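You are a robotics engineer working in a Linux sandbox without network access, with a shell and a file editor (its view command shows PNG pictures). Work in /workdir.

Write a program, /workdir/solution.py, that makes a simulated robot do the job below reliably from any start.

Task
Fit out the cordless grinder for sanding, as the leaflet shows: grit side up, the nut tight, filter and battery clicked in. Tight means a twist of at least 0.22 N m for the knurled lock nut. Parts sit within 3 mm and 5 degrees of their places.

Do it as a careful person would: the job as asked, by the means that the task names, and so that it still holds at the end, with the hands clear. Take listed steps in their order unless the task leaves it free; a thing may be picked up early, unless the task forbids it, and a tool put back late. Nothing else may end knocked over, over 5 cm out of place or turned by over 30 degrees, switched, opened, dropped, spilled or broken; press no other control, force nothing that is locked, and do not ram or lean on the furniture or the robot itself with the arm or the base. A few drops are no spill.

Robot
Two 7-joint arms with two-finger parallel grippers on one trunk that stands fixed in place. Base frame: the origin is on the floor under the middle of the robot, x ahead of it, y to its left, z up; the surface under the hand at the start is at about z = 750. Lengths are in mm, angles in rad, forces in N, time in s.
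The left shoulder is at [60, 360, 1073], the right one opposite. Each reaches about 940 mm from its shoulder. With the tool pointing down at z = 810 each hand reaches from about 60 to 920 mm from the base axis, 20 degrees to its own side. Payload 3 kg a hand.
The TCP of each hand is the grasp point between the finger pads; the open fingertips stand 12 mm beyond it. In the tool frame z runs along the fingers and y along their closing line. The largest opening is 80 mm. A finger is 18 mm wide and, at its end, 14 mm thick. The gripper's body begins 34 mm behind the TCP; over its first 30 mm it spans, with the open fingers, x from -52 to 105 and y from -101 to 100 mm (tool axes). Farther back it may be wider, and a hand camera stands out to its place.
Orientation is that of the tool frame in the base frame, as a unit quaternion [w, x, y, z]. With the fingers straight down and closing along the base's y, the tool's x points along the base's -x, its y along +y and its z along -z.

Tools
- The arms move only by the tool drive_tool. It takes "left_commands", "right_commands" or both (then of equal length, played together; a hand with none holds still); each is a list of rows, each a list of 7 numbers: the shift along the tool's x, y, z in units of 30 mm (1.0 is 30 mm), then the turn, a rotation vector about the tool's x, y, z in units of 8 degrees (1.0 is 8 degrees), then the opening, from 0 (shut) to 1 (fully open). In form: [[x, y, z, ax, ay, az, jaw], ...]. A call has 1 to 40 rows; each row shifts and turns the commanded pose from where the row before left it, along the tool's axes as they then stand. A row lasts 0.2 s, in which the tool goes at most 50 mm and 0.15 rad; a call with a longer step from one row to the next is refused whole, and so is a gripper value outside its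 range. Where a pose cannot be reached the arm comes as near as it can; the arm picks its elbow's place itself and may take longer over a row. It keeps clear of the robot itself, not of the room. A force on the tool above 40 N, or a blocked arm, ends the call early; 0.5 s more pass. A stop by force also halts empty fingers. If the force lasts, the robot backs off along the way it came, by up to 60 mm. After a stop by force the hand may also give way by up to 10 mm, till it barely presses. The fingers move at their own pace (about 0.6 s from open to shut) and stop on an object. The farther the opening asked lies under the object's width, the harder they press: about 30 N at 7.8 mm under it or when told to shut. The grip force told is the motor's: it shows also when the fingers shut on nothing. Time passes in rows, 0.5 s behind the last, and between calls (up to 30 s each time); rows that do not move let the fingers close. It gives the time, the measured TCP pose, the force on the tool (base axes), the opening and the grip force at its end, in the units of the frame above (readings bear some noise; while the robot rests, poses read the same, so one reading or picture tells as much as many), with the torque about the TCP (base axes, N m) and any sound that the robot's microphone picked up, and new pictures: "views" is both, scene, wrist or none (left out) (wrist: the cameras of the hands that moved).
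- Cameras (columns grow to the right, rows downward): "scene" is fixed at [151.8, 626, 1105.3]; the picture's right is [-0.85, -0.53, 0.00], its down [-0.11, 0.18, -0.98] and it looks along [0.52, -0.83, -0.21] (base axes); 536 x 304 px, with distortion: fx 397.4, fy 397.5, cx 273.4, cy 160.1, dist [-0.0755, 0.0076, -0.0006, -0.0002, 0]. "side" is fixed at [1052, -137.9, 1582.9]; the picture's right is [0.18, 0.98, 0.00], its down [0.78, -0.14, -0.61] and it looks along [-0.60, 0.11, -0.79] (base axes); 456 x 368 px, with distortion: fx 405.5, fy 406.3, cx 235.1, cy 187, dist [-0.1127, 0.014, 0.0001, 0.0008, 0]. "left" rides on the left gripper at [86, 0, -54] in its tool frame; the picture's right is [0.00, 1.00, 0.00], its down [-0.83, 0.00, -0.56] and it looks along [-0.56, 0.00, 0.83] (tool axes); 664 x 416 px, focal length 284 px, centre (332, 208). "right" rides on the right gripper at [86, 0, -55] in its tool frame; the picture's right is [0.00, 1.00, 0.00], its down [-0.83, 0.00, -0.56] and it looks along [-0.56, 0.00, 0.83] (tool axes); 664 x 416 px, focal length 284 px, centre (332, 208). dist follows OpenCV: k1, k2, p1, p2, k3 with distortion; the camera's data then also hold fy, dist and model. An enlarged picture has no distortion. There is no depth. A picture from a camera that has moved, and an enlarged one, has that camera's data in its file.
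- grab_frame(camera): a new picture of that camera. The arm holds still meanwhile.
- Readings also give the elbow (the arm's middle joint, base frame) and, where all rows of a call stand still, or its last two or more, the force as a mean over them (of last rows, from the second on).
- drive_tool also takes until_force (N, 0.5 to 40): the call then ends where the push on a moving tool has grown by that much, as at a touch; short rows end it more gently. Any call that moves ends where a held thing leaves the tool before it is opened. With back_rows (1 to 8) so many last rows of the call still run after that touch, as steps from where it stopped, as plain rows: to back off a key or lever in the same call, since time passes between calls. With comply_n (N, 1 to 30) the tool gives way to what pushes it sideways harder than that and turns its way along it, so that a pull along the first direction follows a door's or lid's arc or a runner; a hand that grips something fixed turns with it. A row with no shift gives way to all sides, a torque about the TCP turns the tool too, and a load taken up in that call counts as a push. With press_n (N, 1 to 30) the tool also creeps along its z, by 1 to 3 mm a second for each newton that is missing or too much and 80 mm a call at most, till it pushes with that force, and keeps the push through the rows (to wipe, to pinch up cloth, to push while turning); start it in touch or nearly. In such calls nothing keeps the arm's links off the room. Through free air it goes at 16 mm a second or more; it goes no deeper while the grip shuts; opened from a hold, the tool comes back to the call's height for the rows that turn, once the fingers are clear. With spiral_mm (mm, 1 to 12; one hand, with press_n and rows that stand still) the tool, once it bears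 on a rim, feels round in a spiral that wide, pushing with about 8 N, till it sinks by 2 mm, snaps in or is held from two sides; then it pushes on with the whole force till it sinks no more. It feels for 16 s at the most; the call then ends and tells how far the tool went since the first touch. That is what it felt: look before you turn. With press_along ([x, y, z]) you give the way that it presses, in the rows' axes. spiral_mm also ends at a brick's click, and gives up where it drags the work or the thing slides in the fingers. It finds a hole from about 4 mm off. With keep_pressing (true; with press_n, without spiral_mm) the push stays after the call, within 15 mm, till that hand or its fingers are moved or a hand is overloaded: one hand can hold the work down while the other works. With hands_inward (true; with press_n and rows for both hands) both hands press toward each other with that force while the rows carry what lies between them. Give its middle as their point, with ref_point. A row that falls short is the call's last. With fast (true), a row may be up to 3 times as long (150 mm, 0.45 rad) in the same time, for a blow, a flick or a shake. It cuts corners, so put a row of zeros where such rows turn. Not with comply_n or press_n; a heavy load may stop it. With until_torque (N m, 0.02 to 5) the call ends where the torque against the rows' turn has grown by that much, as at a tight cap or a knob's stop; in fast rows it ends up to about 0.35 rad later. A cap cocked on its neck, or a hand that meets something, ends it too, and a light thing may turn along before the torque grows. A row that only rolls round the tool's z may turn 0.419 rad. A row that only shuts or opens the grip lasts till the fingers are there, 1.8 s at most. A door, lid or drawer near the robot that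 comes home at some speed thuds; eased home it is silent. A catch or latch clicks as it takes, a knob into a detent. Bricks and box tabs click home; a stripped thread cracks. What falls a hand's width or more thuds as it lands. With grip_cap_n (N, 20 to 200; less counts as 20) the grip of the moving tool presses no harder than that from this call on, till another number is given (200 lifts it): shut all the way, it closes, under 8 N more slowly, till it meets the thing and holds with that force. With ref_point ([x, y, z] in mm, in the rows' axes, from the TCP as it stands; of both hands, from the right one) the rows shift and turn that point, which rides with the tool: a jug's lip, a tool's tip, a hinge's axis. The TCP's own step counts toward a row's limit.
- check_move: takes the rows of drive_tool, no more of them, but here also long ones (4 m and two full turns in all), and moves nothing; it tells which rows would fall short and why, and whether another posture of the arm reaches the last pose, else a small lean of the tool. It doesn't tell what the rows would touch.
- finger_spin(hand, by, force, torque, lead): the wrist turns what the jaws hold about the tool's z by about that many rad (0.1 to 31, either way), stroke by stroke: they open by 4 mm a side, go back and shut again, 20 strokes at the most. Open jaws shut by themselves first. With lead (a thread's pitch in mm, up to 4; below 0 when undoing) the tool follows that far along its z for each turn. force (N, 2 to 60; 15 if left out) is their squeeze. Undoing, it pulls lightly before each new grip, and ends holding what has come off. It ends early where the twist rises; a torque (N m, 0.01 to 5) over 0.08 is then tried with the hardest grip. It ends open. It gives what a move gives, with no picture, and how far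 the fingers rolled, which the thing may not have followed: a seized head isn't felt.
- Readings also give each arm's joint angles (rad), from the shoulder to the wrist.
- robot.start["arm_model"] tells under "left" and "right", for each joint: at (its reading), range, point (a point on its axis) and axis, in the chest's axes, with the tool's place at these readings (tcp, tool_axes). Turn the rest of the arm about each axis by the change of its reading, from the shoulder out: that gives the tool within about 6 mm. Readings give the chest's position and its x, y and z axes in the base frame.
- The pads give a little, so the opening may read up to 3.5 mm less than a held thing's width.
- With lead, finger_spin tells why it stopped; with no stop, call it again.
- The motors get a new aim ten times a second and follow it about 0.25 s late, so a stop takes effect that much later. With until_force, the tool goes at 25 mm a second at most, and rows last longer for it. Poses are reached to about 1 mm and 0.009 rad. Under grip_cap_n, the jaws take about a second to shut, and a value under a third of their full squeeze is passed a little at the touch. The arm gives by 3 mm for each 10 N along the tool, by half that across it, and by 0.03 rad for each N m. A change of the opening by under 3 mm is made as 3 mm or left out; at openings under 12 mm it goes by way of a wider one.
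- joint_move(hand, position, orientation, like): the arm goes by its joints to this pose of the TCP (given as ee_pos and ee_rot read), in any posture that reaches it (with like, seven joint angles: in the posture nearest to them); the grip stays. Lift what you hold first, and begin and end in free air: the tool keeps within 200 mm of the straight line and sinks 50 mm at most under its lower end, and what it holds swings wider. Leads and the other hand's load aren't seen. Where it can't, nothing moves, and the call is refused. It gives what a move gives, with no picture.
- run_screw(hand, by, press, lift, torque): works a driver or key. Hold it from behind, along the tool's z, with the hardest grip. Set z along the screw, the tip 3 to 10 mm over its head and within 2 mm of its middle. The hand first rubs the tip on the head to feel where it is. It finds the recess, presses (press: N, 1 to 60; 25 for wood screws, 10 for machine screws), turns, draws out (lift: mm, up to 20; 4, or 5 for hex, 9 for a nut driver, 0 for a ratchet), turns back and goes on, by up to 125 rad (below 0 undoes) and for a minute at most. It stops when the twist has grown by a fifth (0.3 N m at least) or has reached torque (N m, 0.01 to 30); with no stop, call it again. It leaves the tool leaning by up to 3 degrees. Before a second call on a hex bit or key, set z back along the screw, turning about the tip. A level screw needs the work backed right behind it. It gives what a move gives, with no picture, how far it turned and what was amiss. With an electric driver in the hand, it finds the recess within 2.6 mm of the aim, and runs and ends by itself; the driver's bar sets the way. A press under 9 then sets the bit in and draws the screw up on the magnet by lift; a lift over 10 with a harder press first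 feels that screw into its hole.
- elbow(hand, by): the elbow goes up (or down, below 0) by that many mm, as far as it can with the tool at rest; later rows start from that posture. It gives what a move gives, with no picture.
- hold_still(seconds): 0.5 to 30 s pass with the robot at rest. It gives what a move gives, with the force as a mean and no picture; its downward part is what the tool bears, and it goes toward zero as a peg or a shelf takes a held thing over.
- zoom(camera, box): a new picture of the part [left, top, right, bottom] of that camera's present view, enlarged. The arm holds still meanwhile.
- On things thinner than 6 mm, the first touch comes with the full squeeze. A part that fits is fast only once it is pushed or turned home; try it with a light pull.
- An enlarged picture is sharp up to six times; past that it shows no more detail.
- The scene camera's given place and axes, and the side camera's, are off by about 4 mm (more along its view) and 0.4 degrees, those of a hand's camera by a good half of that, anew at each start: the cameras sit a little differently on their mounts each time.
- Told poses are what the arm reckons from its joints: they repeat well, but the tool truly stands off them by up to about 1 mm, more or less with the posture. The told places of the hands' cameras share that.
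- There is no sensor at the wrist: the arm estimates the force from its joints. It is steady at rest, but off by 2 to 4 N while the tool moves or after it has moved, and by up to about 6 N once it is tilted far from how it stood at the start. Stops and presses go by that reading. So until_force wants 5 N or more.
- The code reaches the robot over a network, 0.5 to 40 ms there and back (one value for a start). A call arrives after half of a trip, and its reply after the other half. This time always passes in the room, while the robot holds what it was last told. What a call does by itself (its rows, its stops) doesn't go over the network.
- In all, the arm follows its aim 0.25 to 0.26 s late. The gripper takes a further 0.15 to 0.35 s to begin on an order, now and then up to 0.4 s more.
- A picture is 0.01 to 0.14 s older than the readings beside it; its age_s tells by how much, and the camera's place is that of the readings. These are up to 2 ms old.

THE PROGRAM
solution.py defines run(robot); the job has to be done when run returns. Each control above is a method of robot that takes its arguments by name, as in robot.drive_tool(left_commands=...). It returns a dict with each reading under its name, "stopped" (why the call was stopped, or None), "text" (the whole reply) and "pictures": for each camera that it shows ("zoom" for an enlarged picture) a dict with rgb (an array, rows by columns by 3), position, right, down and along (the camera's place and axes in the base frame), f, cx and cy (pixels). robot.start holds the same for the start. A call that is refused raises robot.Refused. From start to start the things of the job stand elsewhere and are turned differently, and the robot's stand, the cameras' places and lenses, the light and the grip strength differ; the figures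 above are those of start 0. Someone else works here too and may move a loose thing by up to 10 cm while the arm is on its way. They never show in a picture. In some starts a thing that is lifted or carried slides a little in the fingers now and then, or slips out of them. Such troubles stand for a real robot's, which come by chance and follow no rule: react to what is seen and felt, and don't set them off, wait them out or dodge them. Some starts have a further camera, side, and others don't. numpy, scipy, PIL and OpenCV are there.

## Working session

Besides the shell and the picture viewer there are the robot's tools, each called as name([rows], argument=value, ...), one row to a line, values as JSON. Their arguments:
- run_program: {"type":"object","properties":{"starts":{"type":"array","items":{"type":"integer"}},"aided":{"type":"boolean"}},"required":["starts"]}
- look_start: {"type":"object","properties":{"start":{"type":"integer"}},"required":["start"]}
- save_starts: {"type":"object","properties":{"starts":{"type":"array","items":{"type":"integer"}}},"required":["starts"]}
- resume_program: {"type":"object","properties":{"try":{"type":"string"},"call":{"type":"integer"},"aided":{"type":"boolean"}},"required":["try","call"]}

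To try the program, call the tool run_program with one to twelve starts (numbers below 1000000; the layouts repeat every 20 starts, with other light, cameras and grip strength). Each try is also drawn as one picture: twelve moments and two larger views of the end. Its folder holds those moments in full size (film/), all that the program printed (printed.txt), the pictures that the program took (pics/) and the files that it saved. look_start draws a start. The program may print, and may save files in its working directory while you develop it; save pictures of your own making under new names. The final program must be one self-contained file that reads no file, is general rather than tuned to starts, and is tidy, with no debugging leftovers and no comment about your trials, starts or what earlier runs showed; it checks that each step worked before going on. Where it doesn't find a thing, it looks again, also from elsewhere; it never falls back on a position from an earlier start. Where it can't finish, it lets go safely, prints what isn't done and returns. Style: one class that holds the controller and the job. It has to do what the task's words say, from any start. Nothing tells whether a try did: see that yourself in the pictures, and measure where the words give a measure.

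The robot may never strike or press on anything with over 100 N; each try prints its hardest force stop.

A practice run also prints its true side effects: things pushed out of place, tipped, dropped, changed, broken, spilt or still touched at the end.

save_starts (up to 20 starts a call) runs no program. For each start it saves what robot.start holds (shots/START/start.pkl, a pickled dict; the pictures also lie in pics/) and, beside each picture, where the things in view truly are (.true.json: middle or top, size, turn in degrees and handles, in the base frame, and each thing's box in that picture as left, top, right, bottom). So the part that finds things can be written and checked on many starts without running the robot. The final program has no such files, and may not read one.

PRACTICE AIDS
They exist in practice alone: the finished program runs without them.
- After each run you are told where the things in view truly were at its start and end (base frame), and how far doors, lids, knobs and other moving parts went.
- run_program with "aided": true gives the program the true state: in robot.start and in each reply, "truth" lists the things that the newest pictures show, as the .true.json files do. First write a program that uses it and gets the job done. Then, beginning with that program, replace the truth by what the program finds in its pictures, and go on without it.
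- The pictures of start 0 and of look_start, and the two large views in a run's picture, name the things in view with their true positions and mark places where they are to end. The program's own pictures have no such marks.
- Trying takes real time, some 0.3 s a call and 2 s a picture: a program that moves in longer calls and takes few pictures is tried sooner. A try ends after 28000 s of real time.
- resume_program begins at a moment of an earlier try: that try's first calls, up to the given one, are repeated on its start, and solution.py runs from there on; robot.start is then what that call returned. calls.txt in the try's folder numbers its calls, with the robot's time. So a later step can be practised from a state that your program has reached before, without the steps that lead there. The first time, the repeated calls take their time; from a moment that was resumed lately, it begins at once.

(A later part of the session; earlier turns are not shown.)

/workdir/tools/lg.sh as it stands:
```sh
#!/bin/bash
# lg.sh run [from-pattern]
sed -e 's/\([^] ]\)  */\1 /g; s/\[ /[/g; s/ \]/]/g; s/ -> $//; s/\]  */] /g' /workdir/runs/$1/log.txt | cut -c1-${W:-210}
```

```bash
cd /workdir && cat src/d_plan.py
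```

```text
# ---------------------------------------------------------------- room and reach

SIDES = {"left": 1, "right": -1}
OTHER = {"left": "right", "right": "left"}
REST = {"left": [400, 390, 1150], "right": [400, -550, 1150]}
REST_JOINTS = [0.0, -0.6, 0.0, 2.4, 0.0, 1.3, 0.0]
# The bench, and the room that the hand leaves to other people's things beside the board.
BENCH_TOP = box((-500, 450), (-300, 1200), (-60, -18))
BENCH = Record(solids=[BENCH_TOP, box(140, (482, 520), (-18, -13)), ring(52, (-18, 85), (-70, 585)),
                       box((-70, 300), (552, 1200), (-18, 56)), box((-110, 300), (660, 1200), (-18, 270))])
# Where to look for loose parts, where there is room for one on the board and on the bench,
# and where a flat one juts over the board's edge with the cradle behind it.
LOOKOUTS = [(20, 370, 0), (-20, -90, 0), (-60, 120, 0)]
SPARE_PLACES = [(-92, y, 0) for y in range(40, 350, 60)] + [
    (-30, 325, 0), (30, 325, 0), (90, 280, 0), (60, 260, 0), (-60, -160, 0), (0, -160, 0)]
BENCH_PLACES = [(-200, y, -18) for y in range(-100, 480, 40)]
EDGE_PLACES = [(-96, 187, 0)]
SURE, LIKELY = 0.82, 0.6   # merits of a fit: enough to find a part, enough to confirm a known one
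STAND_OFF = 45             # how far behind a grip the hand stops to look
SPARE = 14                 # how much wider than a part the fingers open about it
NEIGHBOURLY = 190          # how near a loose part may be in the way of a grip on another
ATTEMPTS = 8
PITCH, TIGHT = 1.5, 0.3    # the spindle's thread, and the torque for the nut in N m
NUT_GRIP_Z = 125.5         # the height of the hand that turns the nut
FEELERS = [(0, 0, 0)] + [apply(turn(Z, 137.5 * k), 0.55 * np.sqrt(k) * X) for k in range(1, 12)]


def room(points, things, limit=25.0):
    """The least distance from the points to the (shape, pose) things, up to a limit."""
    for thing, pose in things:
        local = apply(inverse(pose), points)
        low, high = local.min(0), local.max(0)
        for solid in thing.solids:
            reach = solid.half + max(limit, 0)
            if (low < solid.centre + reach).all() and (high > solid.centre - reach).all():
                near = local[local[:, 2] < solid.centre[2] + reach[2]]
                limit = min(limit, distance(solid, near).min())
    return limit


def drags(skin, goals, floor, things):
    """The shifts by which a part can be slid on a floor, so that it has less far to go to a goal; the best first."""
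    start = np.r_[(skin.min(0) + skin.max(0))[:2] / 2, goals[0, 2]]
    radius = np.linalg.norm((skin - start)[:, :2], axis=1).max() + 2
    hurdles = [(solid, inverse(pose)) for thing, pose in things for solid in thing.solids
               if solid is not floor and solid is not BENCH_TOP
               and apply(pose, solid.centre)[2] - np.abs(pose[2, :3]) @ solid.half < skin[:, 2].max() + 2]

    def squeeze(points):
        free = functools.reduce(np.minimum, (distance(solid, apply(back, points)) for solid, back in hurdles))
        overhang = (np.abs(points - floor.centre) - floor.half + 20)[..., :2].max(-1)
        return np.maximum(np.maximum(radius - free, overhang), 0)

    cells = goals[0] + grid(500, 10)
    toll = (10 + 10 * squeeze(cells)).reshape(101, 101)
    left = 10 * np.linalg.norm(cells[:, None] - goals, axis=2).min(1).reshape(toll.shape)
    for _ in range(150):
        left = np.minimum(left, cv2.erode(left, cv2.getStructuringElement(cv2.MORPH_CROSS, (3, 3))) + toll)
    ways = np.linalg.norm(cells - start, axis=1)
    gains = (left.ravel() + ways)[ways < 15].min() - left.ravel() - ways / 2
    return [cells[i] - start for i in np.argsort(-gains)
            if gains[i] > 8 and squeeze(np.linspace(start, cells[i], 40)).max() <= squeeze(start) + 1]


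def arm_posture(hand, tool):
    """Roughly where the wrist's joints and the elbow stand for a tool pose, and the wrist's angles."""
    shoulder = np.array([60, 360 * SIDES[hand], 1073])
    along, wrist = tool[:3, 2], apply(tool, (0, 0, -207))
    joint = wrist
    for _ in range(3):
        span, line = np.linalg.norm(joint - shoulder), unit(joint - shoulder)
        ahead = np.clip((span ** 2 + 327 ** 2 - 393 ** 2) / (2 * span), -326, 326)
        elbow = shoulder + ahead * line + np.sqrt(327 ** 2 - ahead ** 2) * unit(Z - line[2] * line)
        back = unit(np.cross(along, np.cross(elbow - wrist, along)))
        joint = wrist + 88 * back
    roll = SIDES[hand] * np.degrees(np.arctan2(back @ tool[:3, 1], back @ tool[:3, 0]))
    return Record(span=np.linalg.norm(joint - shoulder), roll=(roll + 225) % 360 - 225,
                  bend=np.degrees(np.arctan2((elbow - joint) @ back, (joint - elbow) @ along)),
                  twist=angle(np.cross(along, back), np.cross(elbow - shoulder, joint - elbow)),
                  links=np.array([wrist, wrist - 35 * along, joint, joint + 65 * np.cross(along, back),
                                  0.7 * joint + 0.3 * elbow, 0.35 * joint + 0.65 * elbow, elbow]))


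def strain(hand, tool, least_bend=-15):
    """How awkward a tool pose is for an arm; infinite where it is out of reach."""
    arm = arm_posture(hand, tool)
    if not (250 < arm.span < 712 and -195 < arm.roll < 105 and least_bend < arm.bend < 165 and arm.twist < 140):
        return np.inf
    return (max(0, arm.span - 660) / 10 + max(0, 25 - arm.bend) ** 2 / 50 + max(0, arm.twist - 105) / 3
            + max(0, abs(arm.roll + 45) - 120) / 10 + abs(arm.roll) / 200)


def seats_of(part):
    """The poses in which a part sits rightly on the grinder, as targets that cost nothing."""
    return [(part.seat @ turn(Z, yaw), 0) for yaw in range(0, 360, part.period or 15)]


def even_roll(hand, poses):
    """A way through the poses on which the wrist rolls evenly from its first angle to its last."""
    way = [poses[0]] + subdivide(poses, 120, 30)
    rolls = np.array([arm_posture(hand, pose).roll for pose in way])
    excess = rolls - np.linspace(rolls[0], rolls[-1], len(way))
    return [pose @ turn(Z, SIDES[hand] * degrees) for pose, degrees in zip(way, excess)]


def fingers_down(tool):
    return about(tool[:3, 3], swing(tool[:3, 2], -Z)) @ tool


def routes(hand, start, goal):
    """Groups of ways between two poses; a way has up to three legs: up, across and down.

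    On later ones the fingers point down in between, which keeps the wrist off its stops.  The last are drawn by lot.
    """
    def route(between, rises):
        way = even_roll(hand, [frame(rise * Z) @ pose for pose, rise in zip([start, *between, goal], rises)])
        return [way[:1], way[1:], [goal]]

    half, dice = blend(start, goal, 0.5), np.random.default_rng(0)
    yield [[[goal]]]
    for back, between in itertools.product((0, 80), (
            [half], [fingers_down(half)], [fingers_down(start), fingers_down(goal)])):
        heights = np.array([start, *between, goal])[:, 2, 3]
        yield (route(frame(-back * X) @ between, heights.max() + more - heights) for more in (0, 25, 50, 80, 120, 180))
    for size in np.repeat([100, 150, 200, 250], 4):
        yield (route([frame(dice.uniform(-0.7, 0.7, 3) * (size, size, 0)) @ blend(half, fingers_down(half), share)],
                     dice.uniform(0, size, 3)) for share in np.linspace(0, 1, 15))


def aim(target, way, lean, yaw):
    """The tool pose whose camera looks at a point from this far, leaning from straight down toward yaw."""
    upright = turn(Z, yaw) @ turn(Y, 34 - lean) @ DOWN
    return frame(target - apply(upright @ CAMERA, way * Z)) @ upright
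```

```bash
cd /workdir && W=220 tools/lg.sh 060_start18 | sed -n '120,220p'
```

```text
[97] fetch flange !! the lock nut slipped out of the fingers
[97] approach flange
[97] plan_fitting flange
[97] make_room flange !! the lock nut slipped out of the fingers
[97] move_aside flange -> False (12s)
[97] approach flange -> (12s)
[97] plan_move flange None -> {hand=left grip={pose=<[-2.4 -0.6 11.6] [-159.8 -21. -66.2]> width=30 cost=4.50 fits=False} opening=44 target=<[-92. 100. 4.5] [0. 0. 0.]>}
[97] travel <[535.5 32.6 805.2] [-149. -20.8 -86.4]> -> 3 calls room 23 j [0.5 0.6 0.3 2.2 -1.9 1. -0.5] (7s)
[100] sight_kit -> moved [0.37 0.13 0.23] kit <[655.1 19.6 768.] [0. 0. -0.1]> s0.90 n251
[101] sight flange -> True <[-76.9 24.5 3.5] [0.8 1.6 2.8]> m0.97 n105
[102] plan_move flange None
[102] blocks lock nut flange -> False
[102] plan_move flange
[102] drag flange -> False
[102] approach flange
[102] plan_drag flange
[102] move_aside lock nut [-76.25 23.99 4.36] !! the lock nut slipped out of the fingers
[102] approach lock nut -> {hand=left grip={pose=<[-0.3 -0.2 9.9] [-168.8 -45.2 -22.2]> width=36 cost=1.50 fits=False} opening=50 target=<[-92.1 280.1 6.] [0. 0. 60.]>} (11s)
[102] plan_move lock nut [-76.25 23.99 4.36] -> {hand=left grip={pose=<[-0.3 -0.2 9.9] [-168.8 -45.2 -22.2]> width=36 cost=1.50 fits=False} opening=50 target=<[-92.1 280.1 6.] [0. 0. 60.]>}
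[102] travel <[620.7 -70.5 827.5] [-169. -45.3 -23.2]> -> 2 calls room 18 j [0.3 0.9 0.5 1.6 -0.9 0.9 -1.4] (4s)
[104] sight_kit -> moved [0.12 0.1 -0.15] kit <[655.3 19.7 767.9] [0. 0. -0.1]> s0.92 n143
[105] sight lock nut -> True <[-22.8 -83.8 6.4] [-0.5 0.3 -0.]> m0.93 n133
[107] * left [-34.2 -89.6 59.1] F [0.6 0.4 -0.9] o 50.0 
[108] * left {'until_force': 9} [-22.9 -84.2 16.3] F [0. -0.2 1.7] o 50.0 
[108] take lock nut {hand=left grip={pose=<[-0.3 -0.2 9.9] [-168.8 -45.2 -22.2]> width=36 cost=1.50 fits=False} opening=50 target=<[-92.1 280.1 6.] [0. 0. 60.]>} !! the lock nut slipped out of the fingers
[109] * left [-22.6 -84.1 16.4] F [-0.8 -0.2 0.3] o 34.9 
[110] recover
[110] back_off
[111] * left [-22.9 -84.1 41.3] F [-1.1 -0.8 0.4] o 14.0 
[112] find flange -> (56s)
[112] survey [-76.92 24.55 3.53] -> (56s)
[112] look_at [-76.92 24.55 0.] -> view (5s)
[112] travel <[555.5 44.4 1006.9] [-0. -161. -0.]> -> 2 calls room 25 j [0.2 0.4 0.3 1.7 0.1 1.3 0.5]
[115] * left [-100.6 24. 238.3] F [-1.8 1.2 0.] o 79.8 
[115] sight_kit -> moved [-0.97 0.7 -0.11] kit <[654.7 19.4 768.1] [-0.2 -0.1 -0.1]> s0.86 n707
[116] sight filter -> True <[107.4 -106.8 -2.6] [-0.5 -0.3 0.3]> m0.88 n202
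[117] search lock nut view -> <[-23.4 -84.8 6.1] [-0.1 -0. -0.]> (48s)
[117] examine lock nut <[13.5 16.2 99.7] [-30.6 51.7 0.4]> -> {part=lock nut place=<[11.4 19.1 99.7] [-33.5 50. 2.3]> merit=0.51} (11s)
[118] examine lock nut <[-16.2 4. 101.7] [68.3 70.7 70.8]> -> {part=lock nut place=<[-15.9 0.7 102.5] [3.1 -70.4 2.1]> merit=0.53} (5s)
[119] examine lock nut <[-213.1 -44.8 -0.4] [69.9 68.4 68.4]> -> {part=lock nut place=<[-214.1 -30.9 0.9] [76.3 74.3 66.7]> merit=0.39}
[120] examine lock nut <[-23.3 -84.8 5.7] [-0. -0.1 -0.]> -> {part=lock nut place=<[-23.4 -84.8 6.1] [-0.1 -0. -0.]> merit=0.92} (5s)
[121] is_fitted flange -> False
[121] slide_on flange !! there is no room to grip the flange
[121] fetch flange !! there is no room to grip the flange
[121] approach flange
[121] plan_fitting flange
[121] make_room flange -> (51s)
[121] move_aside flange -> False
[121] approach flange
[121] plan_move flange None
[121] blocks lock nut flange -> False
[121] plan_move flange
[121] drag flange -> False
[121] approach flange
[121] plan_drag flange
[121] move_aside lock nut [-76.92 24.55 3.53] -> True (48s)
[121] approach lock nut -> {hand=left grip={pose=<[-0.3 -0.2 9.9] [-168.8 -45.2 -22.2]> width=36 cost=1.50 fits=False} opening=50 target=<[-92.1 280.1 6.] [0. 0. 60.]>} (10s)
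[121] plan_move lock nut [-76.92 24.55 3.53] -> {hand=left grip={pose=<[-0.3 -0.2 9.9] [-168.8 -45.2 -22.2]> width=36 cost=1.50 fits=False} opening=50 target=<[-92.1 280.1 6.] [0. 0. 60.]>}
[121] travel <[620.6 -71. 827.9] [-169.1 -45.2 -22.3]> -> 2 calls room 17 j [0.3 0.8 0.5 1.6 -0.9 0.9 -1.4] (5s)
[123] sight_kit -> moved [0.29 0.24 -0.6] kit <[654.8 19.9 768.] [0.1 0.1 -0.1]> s0.87 n143
[124] sight lock nut -> True <[-22.8 -84.2 6.3] [0.5 0.6 -0.]> m0.94 n133
[126] * left [-34.2 -91. 60.8] F [-0.5 -0.4 2.4] o 49.8 
[127] * left {'until_force': 9} [-22.6 -84.9 15.8] F [-1.6 -0.6 1.7] o 49.8 
[127] take lock nut {hand=left grip={pose=<[-0.3 -0.2 9.9] [-168.8 -45.2 -22.2]> width=36 cost=1.50 fits=False} opening=50 target=<[-92.1 280.1 6.] [0. 0. 60.]>} -> (5s)
[128] * left [-22.5 -84.8 15.9] F [-1.6 -0.7 1.7] o 34.4 
[129] * left {'until_force': 15} [-23.1 -84.4 40.8] F [-0.8 -0.9 0.4] o 34.4 
[129] sight_held -> in hand <[-1.8 -0.2 9.4] [169.2 45.4 21.7]> at <[-22.6 -83.8 31.2] [1.1 0.2 0.]> m0.88
[130] set_down <[-92.1 280.1 6.] [0. 0. 60.]> -> (34s)
[130] travel <[563.3 299.3 824.1] [-119.7 -119.5 -15.6]> -> 3 calls room 25 j [-0.2 0.4 0.4 2.3 -0.7 0.6 -0.8] (23s)
[133] sight_held -> in hand <[-1.7 -0.2 8.9] [169.5 45.5 21.]> at <[-91.9 278.9 46.] [-0. -0.5 60.1]> m0.87
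[134] line_up <[-92.1 280.1 6.] [0. 0. 60.]> 8 -> (6s)
[135] * left {'until_force': 15} [-91.9 280.2 23.3] F [-2.1 -1.6 1.5] o 34.4 
[135] sight_held -> in hand <[-1.8 -0.1 9.1] [169.2 45.4 21.3]> at <[-92. 280.6 14.1] [-0.1 0.1 60.]> m0.92
[136] sight_kit view -> moved [-0.1 -0.19 -0.93] kit <[654.7 19.7 767.9] [-0. -0. -0.1]> s0.92 n84
[138] * left {'until_force': 15} [-92.4 279.1 23.2] F [-1.5 0.6 2.1] o 34.4 
[138] sight_held -> in hand <[-1.6 -0. 9.2] [169.2 45.4 21.3]> at <[-92.4 279.8 13.8] [0. 0.1 60.]> m0.92
[139] sight_kit view -> moved [0.05 0.28 -0.02] kit <[654.6 19.9 767.6] [-0. 0. -0.1]> s0.92 n84
[141] * left {'until_force': 7} [-91.2 279.1 16.4] F [-0.9 0.4 1.2] o 34.4 stopped in row 5 (left hand): TOUCH
[141] release
[141] back_off
[142] * left [-91.2 279.1 16.5] F [-1.1 0.5 1.5] o 48.4 
[143] approach flange
[143] plan_fitting flange
[143] make_room flange !! there is no room to grip the flange
[143] move_aside flange -> False
[143] approach flange
[143] plan_move flange None
[143] drag flange -> False
[143] approach flange
[143] plan_drag flange
[143] recover
[143] find flange -> (10s)
[143] survey [-76.92 24.55 3.53] -> (10s)
[143] look_at [-76.92 24.55 0.] -> view (4s)
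[143] travel <[554.8 44.6 1006.5] [-0. -161. -0.]> -> 2 calls room 25 j [0.1 0.4 0.5 1.7 0. 1.3 0.6]
[146] * left [-100.1 24.8 239.6] F [-2.7 1.4 0.6] o 79.9 
[146] sight_kit -> moved [-0.09 0.27 0.46] kit <[654.8 19.3 768.3] [-0.2 -0.1 -0.1]> s0.85 n707
[147] sight lock nut -> True <[-91.7 277.4 7.2] [-0.5 0.9 60.]> m0.89 n149
[148] sight filter -> True <[107.1 -106.7 -2.4] [-0.5 -0.1 0.2]> m0.87 n203
[149] is_fitted flange -> False
[149] slide_on flange !! there is no room to grip the flange
```

```bash
cd /workdir && sed -n 1,520p src/e_job.py
```

```text
class GrinderJob:
    """Drives the robot through the job.  A step that fails raises RuntimeError with the reason."""

    def __init__(self, robot):
        self.robot = robot
        self.reading = dict(robot.start)
        self.hand = "right"
        self.jaw = {hand: 80.0 for hand in SIDES}
        self.cameras = {hand: {} for hand in SIDES}
        self.lenses = {camera: (np.array(picture["rgb"].shape[1::-1]), picture["f"])
                       for camera, picture in robot.start["pictures"].items()}
        self.kit = None
        self.watch = None  # the kit's pose as the other hand's camera sees it, while that looks on
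        self.places = {}   # name of a part: its pose in the kit's frame
        self.lost = {}     # name of a part whose place is not known: where it was last, or None
        self.held = None   # part, hand, and the part's pose in that hand's tool frame
        self.fitted = []   # names of the parts that are on the grinder
        self.fast = []     # names of those that have clicked in or are tight
        self.sounds = ""   # what has been heard
        self.mishaps = []  # (hand, tool pose) that the hand has failed to get to

    # ------------------------------------------------------------ moving

    def call(self, control, **arguments):
        try:
            reply = getattr(self.robot, control)(**arguments)
        except self.robot.Refused as refusal:
            raise RuntimeError(f"{control} was refused: {refusal}") from refusal
        self.reading.update(reply)
        self.sounds += str(reply.get("heard", ""))
        if self.held and ("left the tool" in str(reply.get("stopped"))
                          or self.reading[self.held.hand + "_opening"] < self.held.width / 3):
            part, tool, self.held = self.held.part, self.tool_of(self.held.hand), None
            self.lost[part.name] = apply(inverse(self.kit), tool[:3, 3])
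            raise RuntimeError(f"the {part.name} slipped out of the fingers")
        return reply

    def tool_of(self, hand):
        w, x, y, z = self.reading[hand + "_ee_rot"]
        return frame(self.reading[hand + "_ee_pos"], Rotation.from_quat([x, y, z, w]).as_matrix())

    @property
    def tool(self):
        return self.tool_of(self.hand)

    @property
    def opening(self):
        return self.reading[self.hand + "_opening"]

    @property
    def other(self):
        return OTHER[self.hand]

    @property
    def loaded(self):
        return self.held is not None and self.held.hand == self.hand

    def rows(self, poses):
        """The commands that take the hand from each pose to the next."""
        steps = [inverse(a) @ b for a, b in zip(poses, poses[1:])]
        return {self.hand + "_commands":
                [np.r_[step[:3, 3] / 30, rotvec(step) / 8, self.jaw[self.hand] / 80].tolist() for step in steps]}

    def drive(self, *poses, step=40, turn_step=7.5, **options):
        """Go in straight lines through the poses."""
        path = [self.tool] + subdivide([self.tool, *poses], step, turn_step)
        for first in range(0, len(path) - 1, 40):
            reply = self.call("drive_tool", **self.rows(path[first:first + 41]), **options)
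            if reply["stopped"]:
                break
        return reply

    def mishap(self, goal, reason):
        """Note that the hand failed to get to a pose, and give the error to raise."""
        self.mishaps.append((self.hand, goal))
        return RuntimeError(reason)

    def effort(self, hand, tool):
        """The strain of a tool pose, and more where the hand has failed before."""
        return strain(hand, tool) + 15 * sum(hand == failed and all(np.less(gap(tool, goal), (100, 20)))
                                             for failed, goal in self.mishaps)

    def go(self, *poses, **options):
        """Go through the poses and make sure that the hand got to the last."""
        for way in (poses, poses[-1:]):
            stopped = self.drive(*way, **options)["stopped"]
            short, sweep = gap(self.tool, poses[-1])
            if not stopped and short < 3 and sweep < 2:
                return
            if stopped or short > 15:
                break
        raise self.mishap(poses[-1], stopped or f"the {self.hand} hand fell short by {short:.0f} mm")

    def nudge(self, shift, **options):
        """Shift the hand slowly along the kit's axes."""
        return self.drive(frame(self.kit[:3, :3] @ shift) @ self.tool, step=0.6, **options)

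    def grip(self, opening, **options):
        self.jaw[self.hand] = min(opening, 80)
        return self.drive(self.tool, self.tool, self.tool, **options)

    def things(self, but=None):
        """All that is known to stand about, as (shape, pose)."""
        fixed = [(KIT, self.kit), (LEAFLET, self.kit @ LEAFLET_POSE), (HAND, self.tool_of(self.other))]
        parts = [(part, self.kit @ self.places[part.name]) for part in PARTS if part.name in self.places]
        if self.held:
            parts.append((self.held.part, self.tool_of(self.held.hand) @ self.held.pose))
        return [(thing, pose) for thing, pose in fixed + parts if thing is not but]

    def loose_parts(self):
        return [part for part in PARTS if part.name in self.places and part.name not in self.fitted]

    def neighbours(self, part, within):
        """The loose parts near one, the nearest first."""
        ways = {other.name: gap(self.places[part.name], self.places[other.name])[0] for other in self.loose_parts()}
        return sorted((other for other in PARTS if 0 < ways.get(other.name, 0) < within), key=lambda p: ways[p.name])

    def obstacles(self, but=None):
        return self.things(self.held.part if self.loaded else but) + [(BENCH, self.kit)]

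    def body_room(self, hand, tool, but=None):
        """Free room about a hand's body and forearm."""
        things = [(thing, pose) for thing, pose in self.obstacles(but) if thing is not HAND or hand == self.hand]
        return min(room(apply(tool, HAND_SKIN), things), room(arm_posture(hand, tool).links, things, 85) - 60)

    def finger_room(self, tool, opening, but=None, skim=0):
        """Free room about the fingers, less their lowest skim mm."""
        points = apply(tool, finger_skin(opening))
        points[:, 2] = np.maximum(points[:, 2], points[:, 2].min() + skim)
        return room(points, self.obstacles(but))

    def room_at(self, tool):
        """Free room about the whole hand and what it holds."""
        free = min(self.body_room(self.hand, tool), self.finger_room(tool, max(self.opening, self.jaw[self.hand])))
        if self.loaded:
            free = min(free, room(apply(tool @ self.held.pose, self.held.part.skin), self.obstacles()))
        return free

    def in_reach(self, poses):
        path = [self.tool] + subdivide([self.tool, *poses], 1000, 60)
        return "fall short" not in self.call("check_move", **self.rows(path))["text"]

    def follow_route(self, goal):
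        """Go to a pose by a way on which nothing is touched, if there is one.

        If possible the way leaves a wide berth and keeps the wrist bent, since a straight one may flip over.
        """
        ends = [(pose, self.room_at(pose) - 1) for pose in (self.tool, goal)]
        bent = min(24, *(arm_posture(self.hand, pose).bend - 3 for pose, _ in ends))

        def is_free(route):
            way = subdivide(sum(route, [self.tool]), 15, 8)
            needs = (min(berth, *(free + gap(pose, end)[0] / 10 for end, free in ends)) for pose in way)
            return (all(strain(self.hand, pose, least_bend) < np.inf for pose in way[2:-2])
                    and all(self.room_at(pose) >= need for pose, need in zip(way, needs)))

        for least_bend, berth in itertools.product((bent, min(bent, 0)), (15, 4)):
            found = filter(None, (next(filter(is_free, group), None) for group in routes(self.hand, self.tool, goal)))
            for route in itertools.islice(found, 5):
                if self.in_reach(sum(route, [])):
                    for leg in route:
                        if max(gap(self.tool, leg[-1])) > 1:
                            self.go(*leg, step=25 if self.loaded else 40)
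                    return True
        return False

    def unwind(self):
        """Raise the hand into free air, bit by bit if a joint is at its end; then go to rest by the joints."""
        for _ in range(14):
            if self.tool[2, 3] > 1080:
                self.call("joint_move", hand=self.hand, position=REST[self.hand], orientation=[0, 0, 1, 0],
                          like=REST_JOINTS)
                return
            least = min(self.room_at(self.tool), 5) - 1
            for shift in (0 * Z, -50 * self.tool[:3, 2], -60 * X):
                aside = frame(shift) @ self.tool
                way = [self.tool, aside, frame((REST[self.hand][2] - aside[2, 3]) * Z) @ aside]
                if all(self.room_at(pose) > least for pose in subdivide(way, 15, 8)):
                    if self.drive(*way[1:], step=15, until_force=15)["stopped"]:
                        return
                    break

    def travel(self, goal):
        """Go to a pose without touching anything; by way of the resting posture if the arm is in a tangle."""
        if self.room_at(goal) < -3:
            raise self.mishap(goal, f"there is no room for the {self.hand} hand")
        if not self.follow_route(goal):
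            self.unwind()
            if not self.follow_route(goal):
                raise self.mishap(goal, f"no free way for the {self.hand} hand")

    def park(self, hand):
        """Take a hand out of the way, with its arm in an easy posture."""
        self.hand = hand
        if np.linalg.norm(self.tool[:3, 3] - REST[hand]) > 20:
            self.travel(frame(REST[hand]) @ DOWN)
        if np.abs(self.reading[hand + "_joint angles"][2:5:2]).max() > 0.7:
            self.unwind()

    def use(self, hand):
        """Make a hand the working one, with the other one parked."""
        self.park(OTHER[hand])
        self.hand = hand

    # ------------------------------------------------------------ looking

    def picture(self, around=None, hand=None, offset=np.eye(4)):
        """A view from a hand, the working one if none is named, enlarged around the points if any are given."""
        hand = hand or self.hand
        if around is None:
            picture = self.call("grab_frame", camera=hand)["pictures"][hand]
        else:
            size, f = self.lenses[hand]
            local = apply(inverse(self.tool_of(hand) @ CAMERA), around)
            pixels = np.clip(f * local[:, :2] / np.maximum(local[:, 2:], 20) + size / 2, 0, size)
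            half = size / 2 * np.clip(((np.ptp(pixels, axis=0) + 40) / size).max(), 0.2, 1)
            middle = np.clip((pixels.min(0) + pixels.max(0)) / 2, half, size - half)
            corners = np.r_[middle - half, middle + half].round().astype(int).tolist()
            picture = self.call("zoom", camera=hand, box=corners)["pictures"]["zoom"]
        return make_view(picture, self.tool_of(hand), self.reading[hand + "_opening"], offset, **self.cameras[hand])

    def set_up(self):
        """Calibrate both hand cameras and find the grinder."""
        for x, y in ((540, 190), (470, 260), (580, 140)):
            views = []
            for self.hand, side in SIDES.items():
                self.go(frame((x, side * y, 1110)) @ turn(Y, 10) @ DOWN)
                view = self.picture()
                mount, support = find_mount(view)
                if support > 0.6 and not self.cameras[self.hand]:
                    self.cameras[self.hand] = {"mount": mount, "white": white_of(view)}
                views.append(self.picture())
            found = find_kit(views)
            if found.merit > 0.5 and all(self.cameras.values()):
                self.kit = found.pose
                self.places = {PAD.name: frame(PAD_POST), DISC.name: frame(DISC_POST)}
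                self.lost = {part.name: None for part in PARTS if part.name not in self.places}
                return
        raise RuntimeError("the grinder was not found")

    def sight_kit(self, *views):
        """Take a whole view and measure the kit's pose anew in it and in the given ones."""
        views, others = [self.picture(), *views], self.things(but=KIT)
        level = about(apply(self.tool, 30 * Z), swing(self.kit[:3, 2], Z)) @ self.kit
        found = fit(KIT, level, views, others, (2, 2, 1.5, 0.2, 0.2, 0.4))
        if found.support < 0.7 and found.count > 200:
            guesses = [(level @ turn(Z, yaw), grid(20, 2)) for yaw in range(-4, 5)]
            pushed = best_pose(KIT, guesses, views, others, (4, 4, 1.5, 0.2, 0.2, 1), 2.5, tries=3)
            if max(found.support, pushed.support) < 0.55:
                pushed = find_kit(views[:1])
            found = pushed if pushed.merit > max(found.support + 0.08, 0.55) else found
        if found.count > 150 and found.support < 0.38:
            raise RuntimeError("the grinder is no longer where it was")
        if found.count > 60 and found.support > 0.5:
            self.kit = found.pose
        return views[0]

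    def sight_spindle(self, view, slack=(1.5, 1.5, 0.2)):
        """Shift the kit's pose to where a view shows the spindle: the grinder has play in its cradle."""
        found = fit(SPINDLE, self.kit, [view], self.things(but=KIT), (*slack, 0.01, 0.01, 0.01), (2, 1.2, 0.8, 0.5))
        if found.support > 0.5 and found.count > 20:
            self.kit = found.pose

    def look_at(self, spot, way=330, facing=Z):
        """Bring a camera over a spot of the kit's frame, as nearly along a direction as it can, and give its view."""
        options = []
        for hand, lean, yaw in itertools.product(SIDES, (15, 25, 35, 45), (0, 30, 60)):
            pose = aim(apply(self.kit, spot), way, lean, -SIDES[hand] * yaw)
            free = min(self.body_room(hand, pose), self.finger_room(pose, 80))
            cost = self.effort(hand, pose) + yaw / 20 + (hand != self.hand) - 23 * abs((pose @ CAMERA)[:3, 2] @ facing)
            options.append(Record(hand=hand, pose=pose, merit=free - cost))
        self.use(best(options).hand)
        self.travel(best(options).pose)
        if self.opening < 75:
            self.grip(80)
        return self.sight_kit()

    def shows(self, view, part):
        return share_in_sight(part, self.kit @ self.places[part.name], view, self.things(but=part)) > 0.8

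    def sight(self, part):
        """Measure a part anew in an enlarged picture, and tell whether it is still about its noted place."""
        pose, others = self.kit @ self.places[part.name], self.things(but=part)
        view = self.picture(apply(pose, part.skin))
        found = best_pose(part, [(pose, grid(4, 1))], [view], others, (4, 4, 1, 2, 2, 6), 1.5, tries=2)
        found = found if found.merit > 0.9 or part.by_rim else polish(part, found, view, others)
        if found.merit > LIKELY:
            self.places[part.name] = inverse(self.kit) @ found.pose
        return found.merit > LIKELY

    def lose(self, part):
        self.lost[part.name] = self.places.pop(part.name)[:3, 3]

    def ways_to_lie(self, part):
        """A lost part's (ground, rests): one that was elsewhere before may lie on or under things, or on its edge."""
        bare = relief(self.kit, [(KIT, self.kit)])
        if self.lost[part.name] is None:
            return [(bare, part.rests)]
        heaped = relief(self.kit, [(thing, pose) for thing, pose in self.things(but=part)
                                   if thing is KIT or hasattr(thing, "seat")])
        return ([(heaped, part.rests), (bare, part.rests)] + [(bare, ON_EDGE)] * is_small_ring(part)
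                + [(relief(self.kit, [(EMPTY_BOARD, self.kit)]), part.rests)] * (part is DISC))

    def examine(self, part, place):
        """Fit a lost part to an enlarged picture of a place, and note it as found if that leaves no doubt."""
        view, others = self.picture(apply(self.kit @ place, part.skin)), self.things(but=part)
        found = find_resting(part, self.kit, self.ways_to_lie(part), apply(place, part.middle), view, others, 16, 12)
        place, slant = inverse(self.kit) @ found.pose, angle(view.eye - found.pose[:3, 3], found.pose[:3, 2])
        if found.merit > SURE and (part.period or not 70 < slant < 110):
            self.places[part.name] = place
            del self.lost[part.name]
        return Record(part=part, place=place, merit=found.merit)

    def search(self, part, view):
        """Search a view for a lost part, and give the fits that remain in doubt."""
        others, ways, doubts = self.things(but=part), self.ways_to_lie(part), []
        count = 10 if is_small_ring(part) else 3
        likely = likely_spots(part, self.kit, ways[0][0], view, others, 3 * count, self.lost[part.name])
        for first in range(0, len(likely), count):
            rough = [find_resting(part, self.kit, ways, spot, view, others, 40 if part.by_rim else 24, 40 // count)
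                     for spot in likely[first:first + count]]
            for guess in sorted(rough, key=lambda found: -found.merit)[:3]:
                if guess.merit > 0.5:
                    doubts.append(self.examine(part, inverse(self.kit) @ guess.pose))
                if part.name not in self.lost:
                    return []
        return doubts

    def take_stock(self, view):
        """Check the loose parts that a view should show, search it for the lost ones, and give the doubtful fits."""
        for part in self.loose_parts():
            if self.shows(view, part) and not self.sight(part):
                self.lose(part)
        return [doubt for part in sorted(PARTS, key=lambda part: -len(part.skin)) if part.name in self.lost
                for doubt in self.search(part, view)]

    def survey(self, near=None):
        """Look about, first near a point, till no part is lost; go close to what might be one."""
        spots, visited = np.array(LOOKOUTS, float), []
        if near is not None:
            close = near * (1, 1, 0) + np.array([(0, 0, 0), (-40, 90, 0), (-40, -90, 0)])
            spots = np.vstack([close, spots[np.linalg.norm(spots - near, axis=1).argsort()]])
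        for number, spot in enumerate(np.vstack([spots, spots + (70, 45, 0), spots - (70, 45, 0)]), 1):
            doubts = [doubt for doubt in self.take_stock(self.look_at(np.minimum(spot, (60, 420, 0))))
                      if doubt.merit > 0.7 and all(gap(doubt.place, place)[0] > 20 for place in visited)]
            if doubts and (near is not None or number >= len(spots)):
                part, place = best(doubts).part, best(doubts).place
                visited.append(place)
                if self.attempt(self.look_at, apply(place, part.middle), 230, Z if part.period else place[:3, 2]):
                    self.examine(part, place)
            if not self.lost:
                return

    def find(self, part):
        """Make sure of a part's place."""
        self.survey(self.lost[part.name] if part.name in self.lost else self.places[part.name][:3, 3])
        if part.name in self.lost:
            raise RuntimeError(f"the {part.name} is not to be found")

    def sight_held(self):
        """Measure how the held part sits in the fingers, and give the view of the hand that holds it."""
        part, axes = self.held.part, self.tool[:3, :3]
        pose, others = self.tool @ self.held.pose, self.things(but=part) if self.watch is None else []
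        views = [self.picture(apply(pose, part.skin))]
        if self.watch is not None:
            views.append(self.picture(apply(pose, part.skin), self.other, self.kit @ inverse(self.watch)))
        found = rate(part, fit(part, pose, views, others, (2, 1, 2, 2, 5, 2), (2.5, 1.5, 1, 0.7, 0.5), axes=axes),
                     views[0], others)
        for doubt, reach, step, sweep in (SURE, 12, 1.5, 30), (LIKELY if part.by_rim else 0.75, 39, 3, 90):
            if found.merit < doubt:
                views[0] = views[0] if reach < 20 else self.picture()
                slips = [turn(X, a / 2) if part.by_rim else turn(Y, a) for a in range(-sweep, sweep + 1, 5)]
                shifts = grid(reach, step, step * part.by_rim) @ axes[:, [0, 2, 1]].T
                guesses = [(self.tool @ slip @ self.held.pose, shifts) for slip in slips]
                guesses += [(found.pose @ twin, shifts) for twin in part.twins if not part.by_rim]
                slipped = best_pose(part, guesses, views, others, (3, 1, 3, 3, 6, 3), step, axes=axes)
                found = slipped if slipped.merit > found.merit + 0.04 else found
            if part is GUARD:
                found = settle_yaw(found, views[0], others)
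        if found.merit < (0.4 if part.by_rim and self.watch is None else LIKELY):
            raise RuntimeError(f"the {part.name} is not to be seen in the fingers")
        self.held.pose = inverse(self.tool) @ found.pose
        return views[0]

    # ------------------------------------------------------------ taking and setting down

    def awkwardness(self, hand, tool, grip, part, but=None):
        """The cost of a hand's coming to a grip; infinite where it would touch something."""
        cost = self.effort(hand, tool) if part.by_rim or tool[2, 2] < -0.42 else np.inf
        for pose in (tool, tool @ frame(-STAND_OFF / 2 * Z), tool @ frame(-STAND_OFF * Z)):
            if cost < np.inf:
                free = 2 * self.finger_room(pose, grip.width + SPARE, part, 6)
                free = free if free < 4 else min(free, self.body_room(hand, pose, but))
                cost += np.inf if free < 4 else max(0, 12 - free) / 2
        return cost if cost == np.inf or self.finger_room(tool, grip.width + SPARE, part) > -1 else np.inf

    def choose_grip(self, part, targets, fitting):
        """The easiest hand and grip to take a part to one of the (pose, cost) targets, or None."""
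        pose = self.places[part.name]
        picks = [(grip.cost + strain(hand, self.kit @ pose @ grip.pose), hand, grip)
                 for hand in SIDES for grip in part.grips if grip.fits or not fitting]
        targets = sorted(((target, cost + gap(pose, target)[1] / 120) for target, cost in targets), key=lambda t: t[1])
        leads_on = functools.cache(lambda index: fitting or self.leads_on(part, targets[index][0]))
        plan, least = None, np.inf
        for bound, hand, grip in sorted(picks, key=lambda pick: pick[0]):
            if not targets or bound + targets[0][1] >= least:
                break
            if room(apply(grip.pose, finger_skin(grip.width + 6)), [(part, np.eye(4))]) < 0:
                continue
            taking = grip.cost + self.awkwardness(hand, self.kit @ pose @ grip.pose, grip, part) + (hand != self.hand)
            for index, (target, cost) in enumerate(targets):
                if taking + cost >= least - 0.5:
                    break
                cost += taking + self.awkwardness(hand, self.kit @ target @ grip.pose, grip, part, but=part)
                cost += 25 if cost < least and not leads_on(index) else 0
                if cost < least:
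                    plan, least = Record(hand=hand, grip=grip, opening=grip.width + SPARE, target=target), cost
        return plan

    def plan_fitting(self, part):
        return self.choose_grip(part, seats_of(part), fitting=True)

    def leads_on(self, part, pose):
        """Whether one grip would take a part from this pose to its seat or, if it lies on its side, stand it up."""
        upright = pose[2, 2] > 0.99
        return any(self.awkwardness(hand, self.kit @ pose @ grip.pose, grip, part, but=part) < 8
                   and (not upright or any(strain(hand, self.kit @ seat @ grip.pose) < 3 for seat, _ in seats_of(part)))
                   for grip in part.grips if (grip.fits if upright else grip.pose[2, 2] < -0.45 and grip.cost < 8)
                   for hand in SIDES)

    def spare_places(self, part, pose, shunned=None):
        """Free resting poses on the board, away from a shunned point, each with its cost.

        A part that cannot be stood up is best laid down with its top toward the robot.
        """
        spots = [spot for spot in np.array(SPARE_PLACES)
                 if room(apply(self.kit, [spot + 45 * Z]), self.things(but=part), 45) > 44
                 and (shunned is None or np.linalg.norm(spot - shunned) > NEIGHBOURLY + 40)]
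        rests = [turn(Y, 45)] if part.by_rim else part.rests + ON_EDGE[:1] * is_small_ring(part)
        for spot, rest, yaw in itertools.product(spots, rests, range(0, 360, 30)):
            place = turn(Z, yaw) @ rest @ frame(-part.middle)
            place = frame(spot - apply(place, part.skin)[:, 2].min() * Z) @ place
            if place[2, 2] > -0.1 and max(gap(pose, place)) > 20:
                yield place, gap(pose, place)[0] / 100 + (0 if place[2, 2] > 0.99 else 45 + 5 * place[0, 2])

    def approach(self, part, planner):
        """Bring the open fingers round a part, planning anew till the plan suits what is measured from close by.

        Gives the plan, or None if the planner finds none.
        """
        for tolerance in 4, 5, 7, 10:
            plan = planner(part)
            if not plan:
                return None
            self.use(plan.hand)
            self.jaw[self.hand] = 80
            planned = self.kit @ self.levelled(part) @ plan.grip.pose
            self.travel(planned @ frame(-STAND_OFF * Z))
            view = self.sight_kit()
            if not self.sight(part):
                self.lose(part)
                self.search(part, view)
                raise RuntimeError(f"the {part.name} is no longer where it was")
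            for other in self.neighbours(part, 100):
                if self.shows(view, other):
                    self.sight(other)
            tool = self.kit @ self.levelled(part) @ plan.grip.pose
            way = [tool @ frame(-back * Z) for back in (25, 12, 0)]
            if max(gap(planned, tool)) < tolerance and all(
                    self.finger_room(pose, plan.opening, part, 6) > 0.9 and self.body_room(self.hand, pose, part) > 2
                    for pose in way):
                self.grip(plan.opening)
                self.drive(*way, step=4.5, until_force=9)
                if gap(self.tool, tool)[0] > 2.5:
                    raise self.mishap(tool, f"the fingers did not get to the {part.name}")
                return plan
        raise RuntimeError(f"the measures of the {part.name} do not agree")

    def is_on_post(self, part):
        place = self.places[part.name]
        return place[2, 2] > 0.99 and np.linalg.norm([DISC_POST, PAD_POST] - place[:3, 3], axis=1).min() < 7

    def levelled(self, part):
        """A part's place, made level if it lies on a post."""
        return frame(self.places[part.name][:3, 3]) if part.by_rim and self.is_on_post(part) else self.places[part.name]

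    def take(self, part, plan):
        """Close the fingers on a part and lift it."""
        self.grip(0)
        if not max(0.7, plan.grip.width - 6) < self.opening < plan.grip.width + 6:
            raise self.mishap(self.tool, f"the fingers did not get hold of the {part.name}")
        pose = inverse(self.tool) @ self.kit @ self.places.pop(part.name)
        self.held = Record(part=part, hand=self.hand, pose=pose, width=self.opening)
        self.go(frame(25 * Z) @ self.tool, step=5, until_force=15)
        self.sight_held()

    def carrying(self, pose, height=0):
        """The tool pose that holds the part this high over a pose of the kit's frame."""
        return self.kit @ frame(height * Z) @ pose @ inverse(self.held.pose)

    def held_place(self):
        return inverse(self.kit) @ self.tool @ self.held.pose

    def back_off(self):
        """Open the fingers and draw them back."""
        self.grip(self.opening + SPARE)
        self.go(self.tool @ frame(-STAND_OFF * Z), step=12)

    def release(self):
        self.places[self.held.part.name], self.held = self.held_place(), None
        self.back_off()

    def line_up(self, pose, height):
        """Hold the part just over a pose of the kit's frame, as measured in one view of both."""
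        for _ in range(3):
            if self.body_room(self.hand, self.carrying(pose)) < 0:
                raise RuntimeError(f"the {self.held.part.name} has shifted too far in the fingers")
            self.go(self.carrying(pose, height), step=5, turn_step=3, until_force=15)
            self.sight_kit(self.sight_held())
            if max(gap(self.tool, self.carrying(pose, height))) < 1:
```

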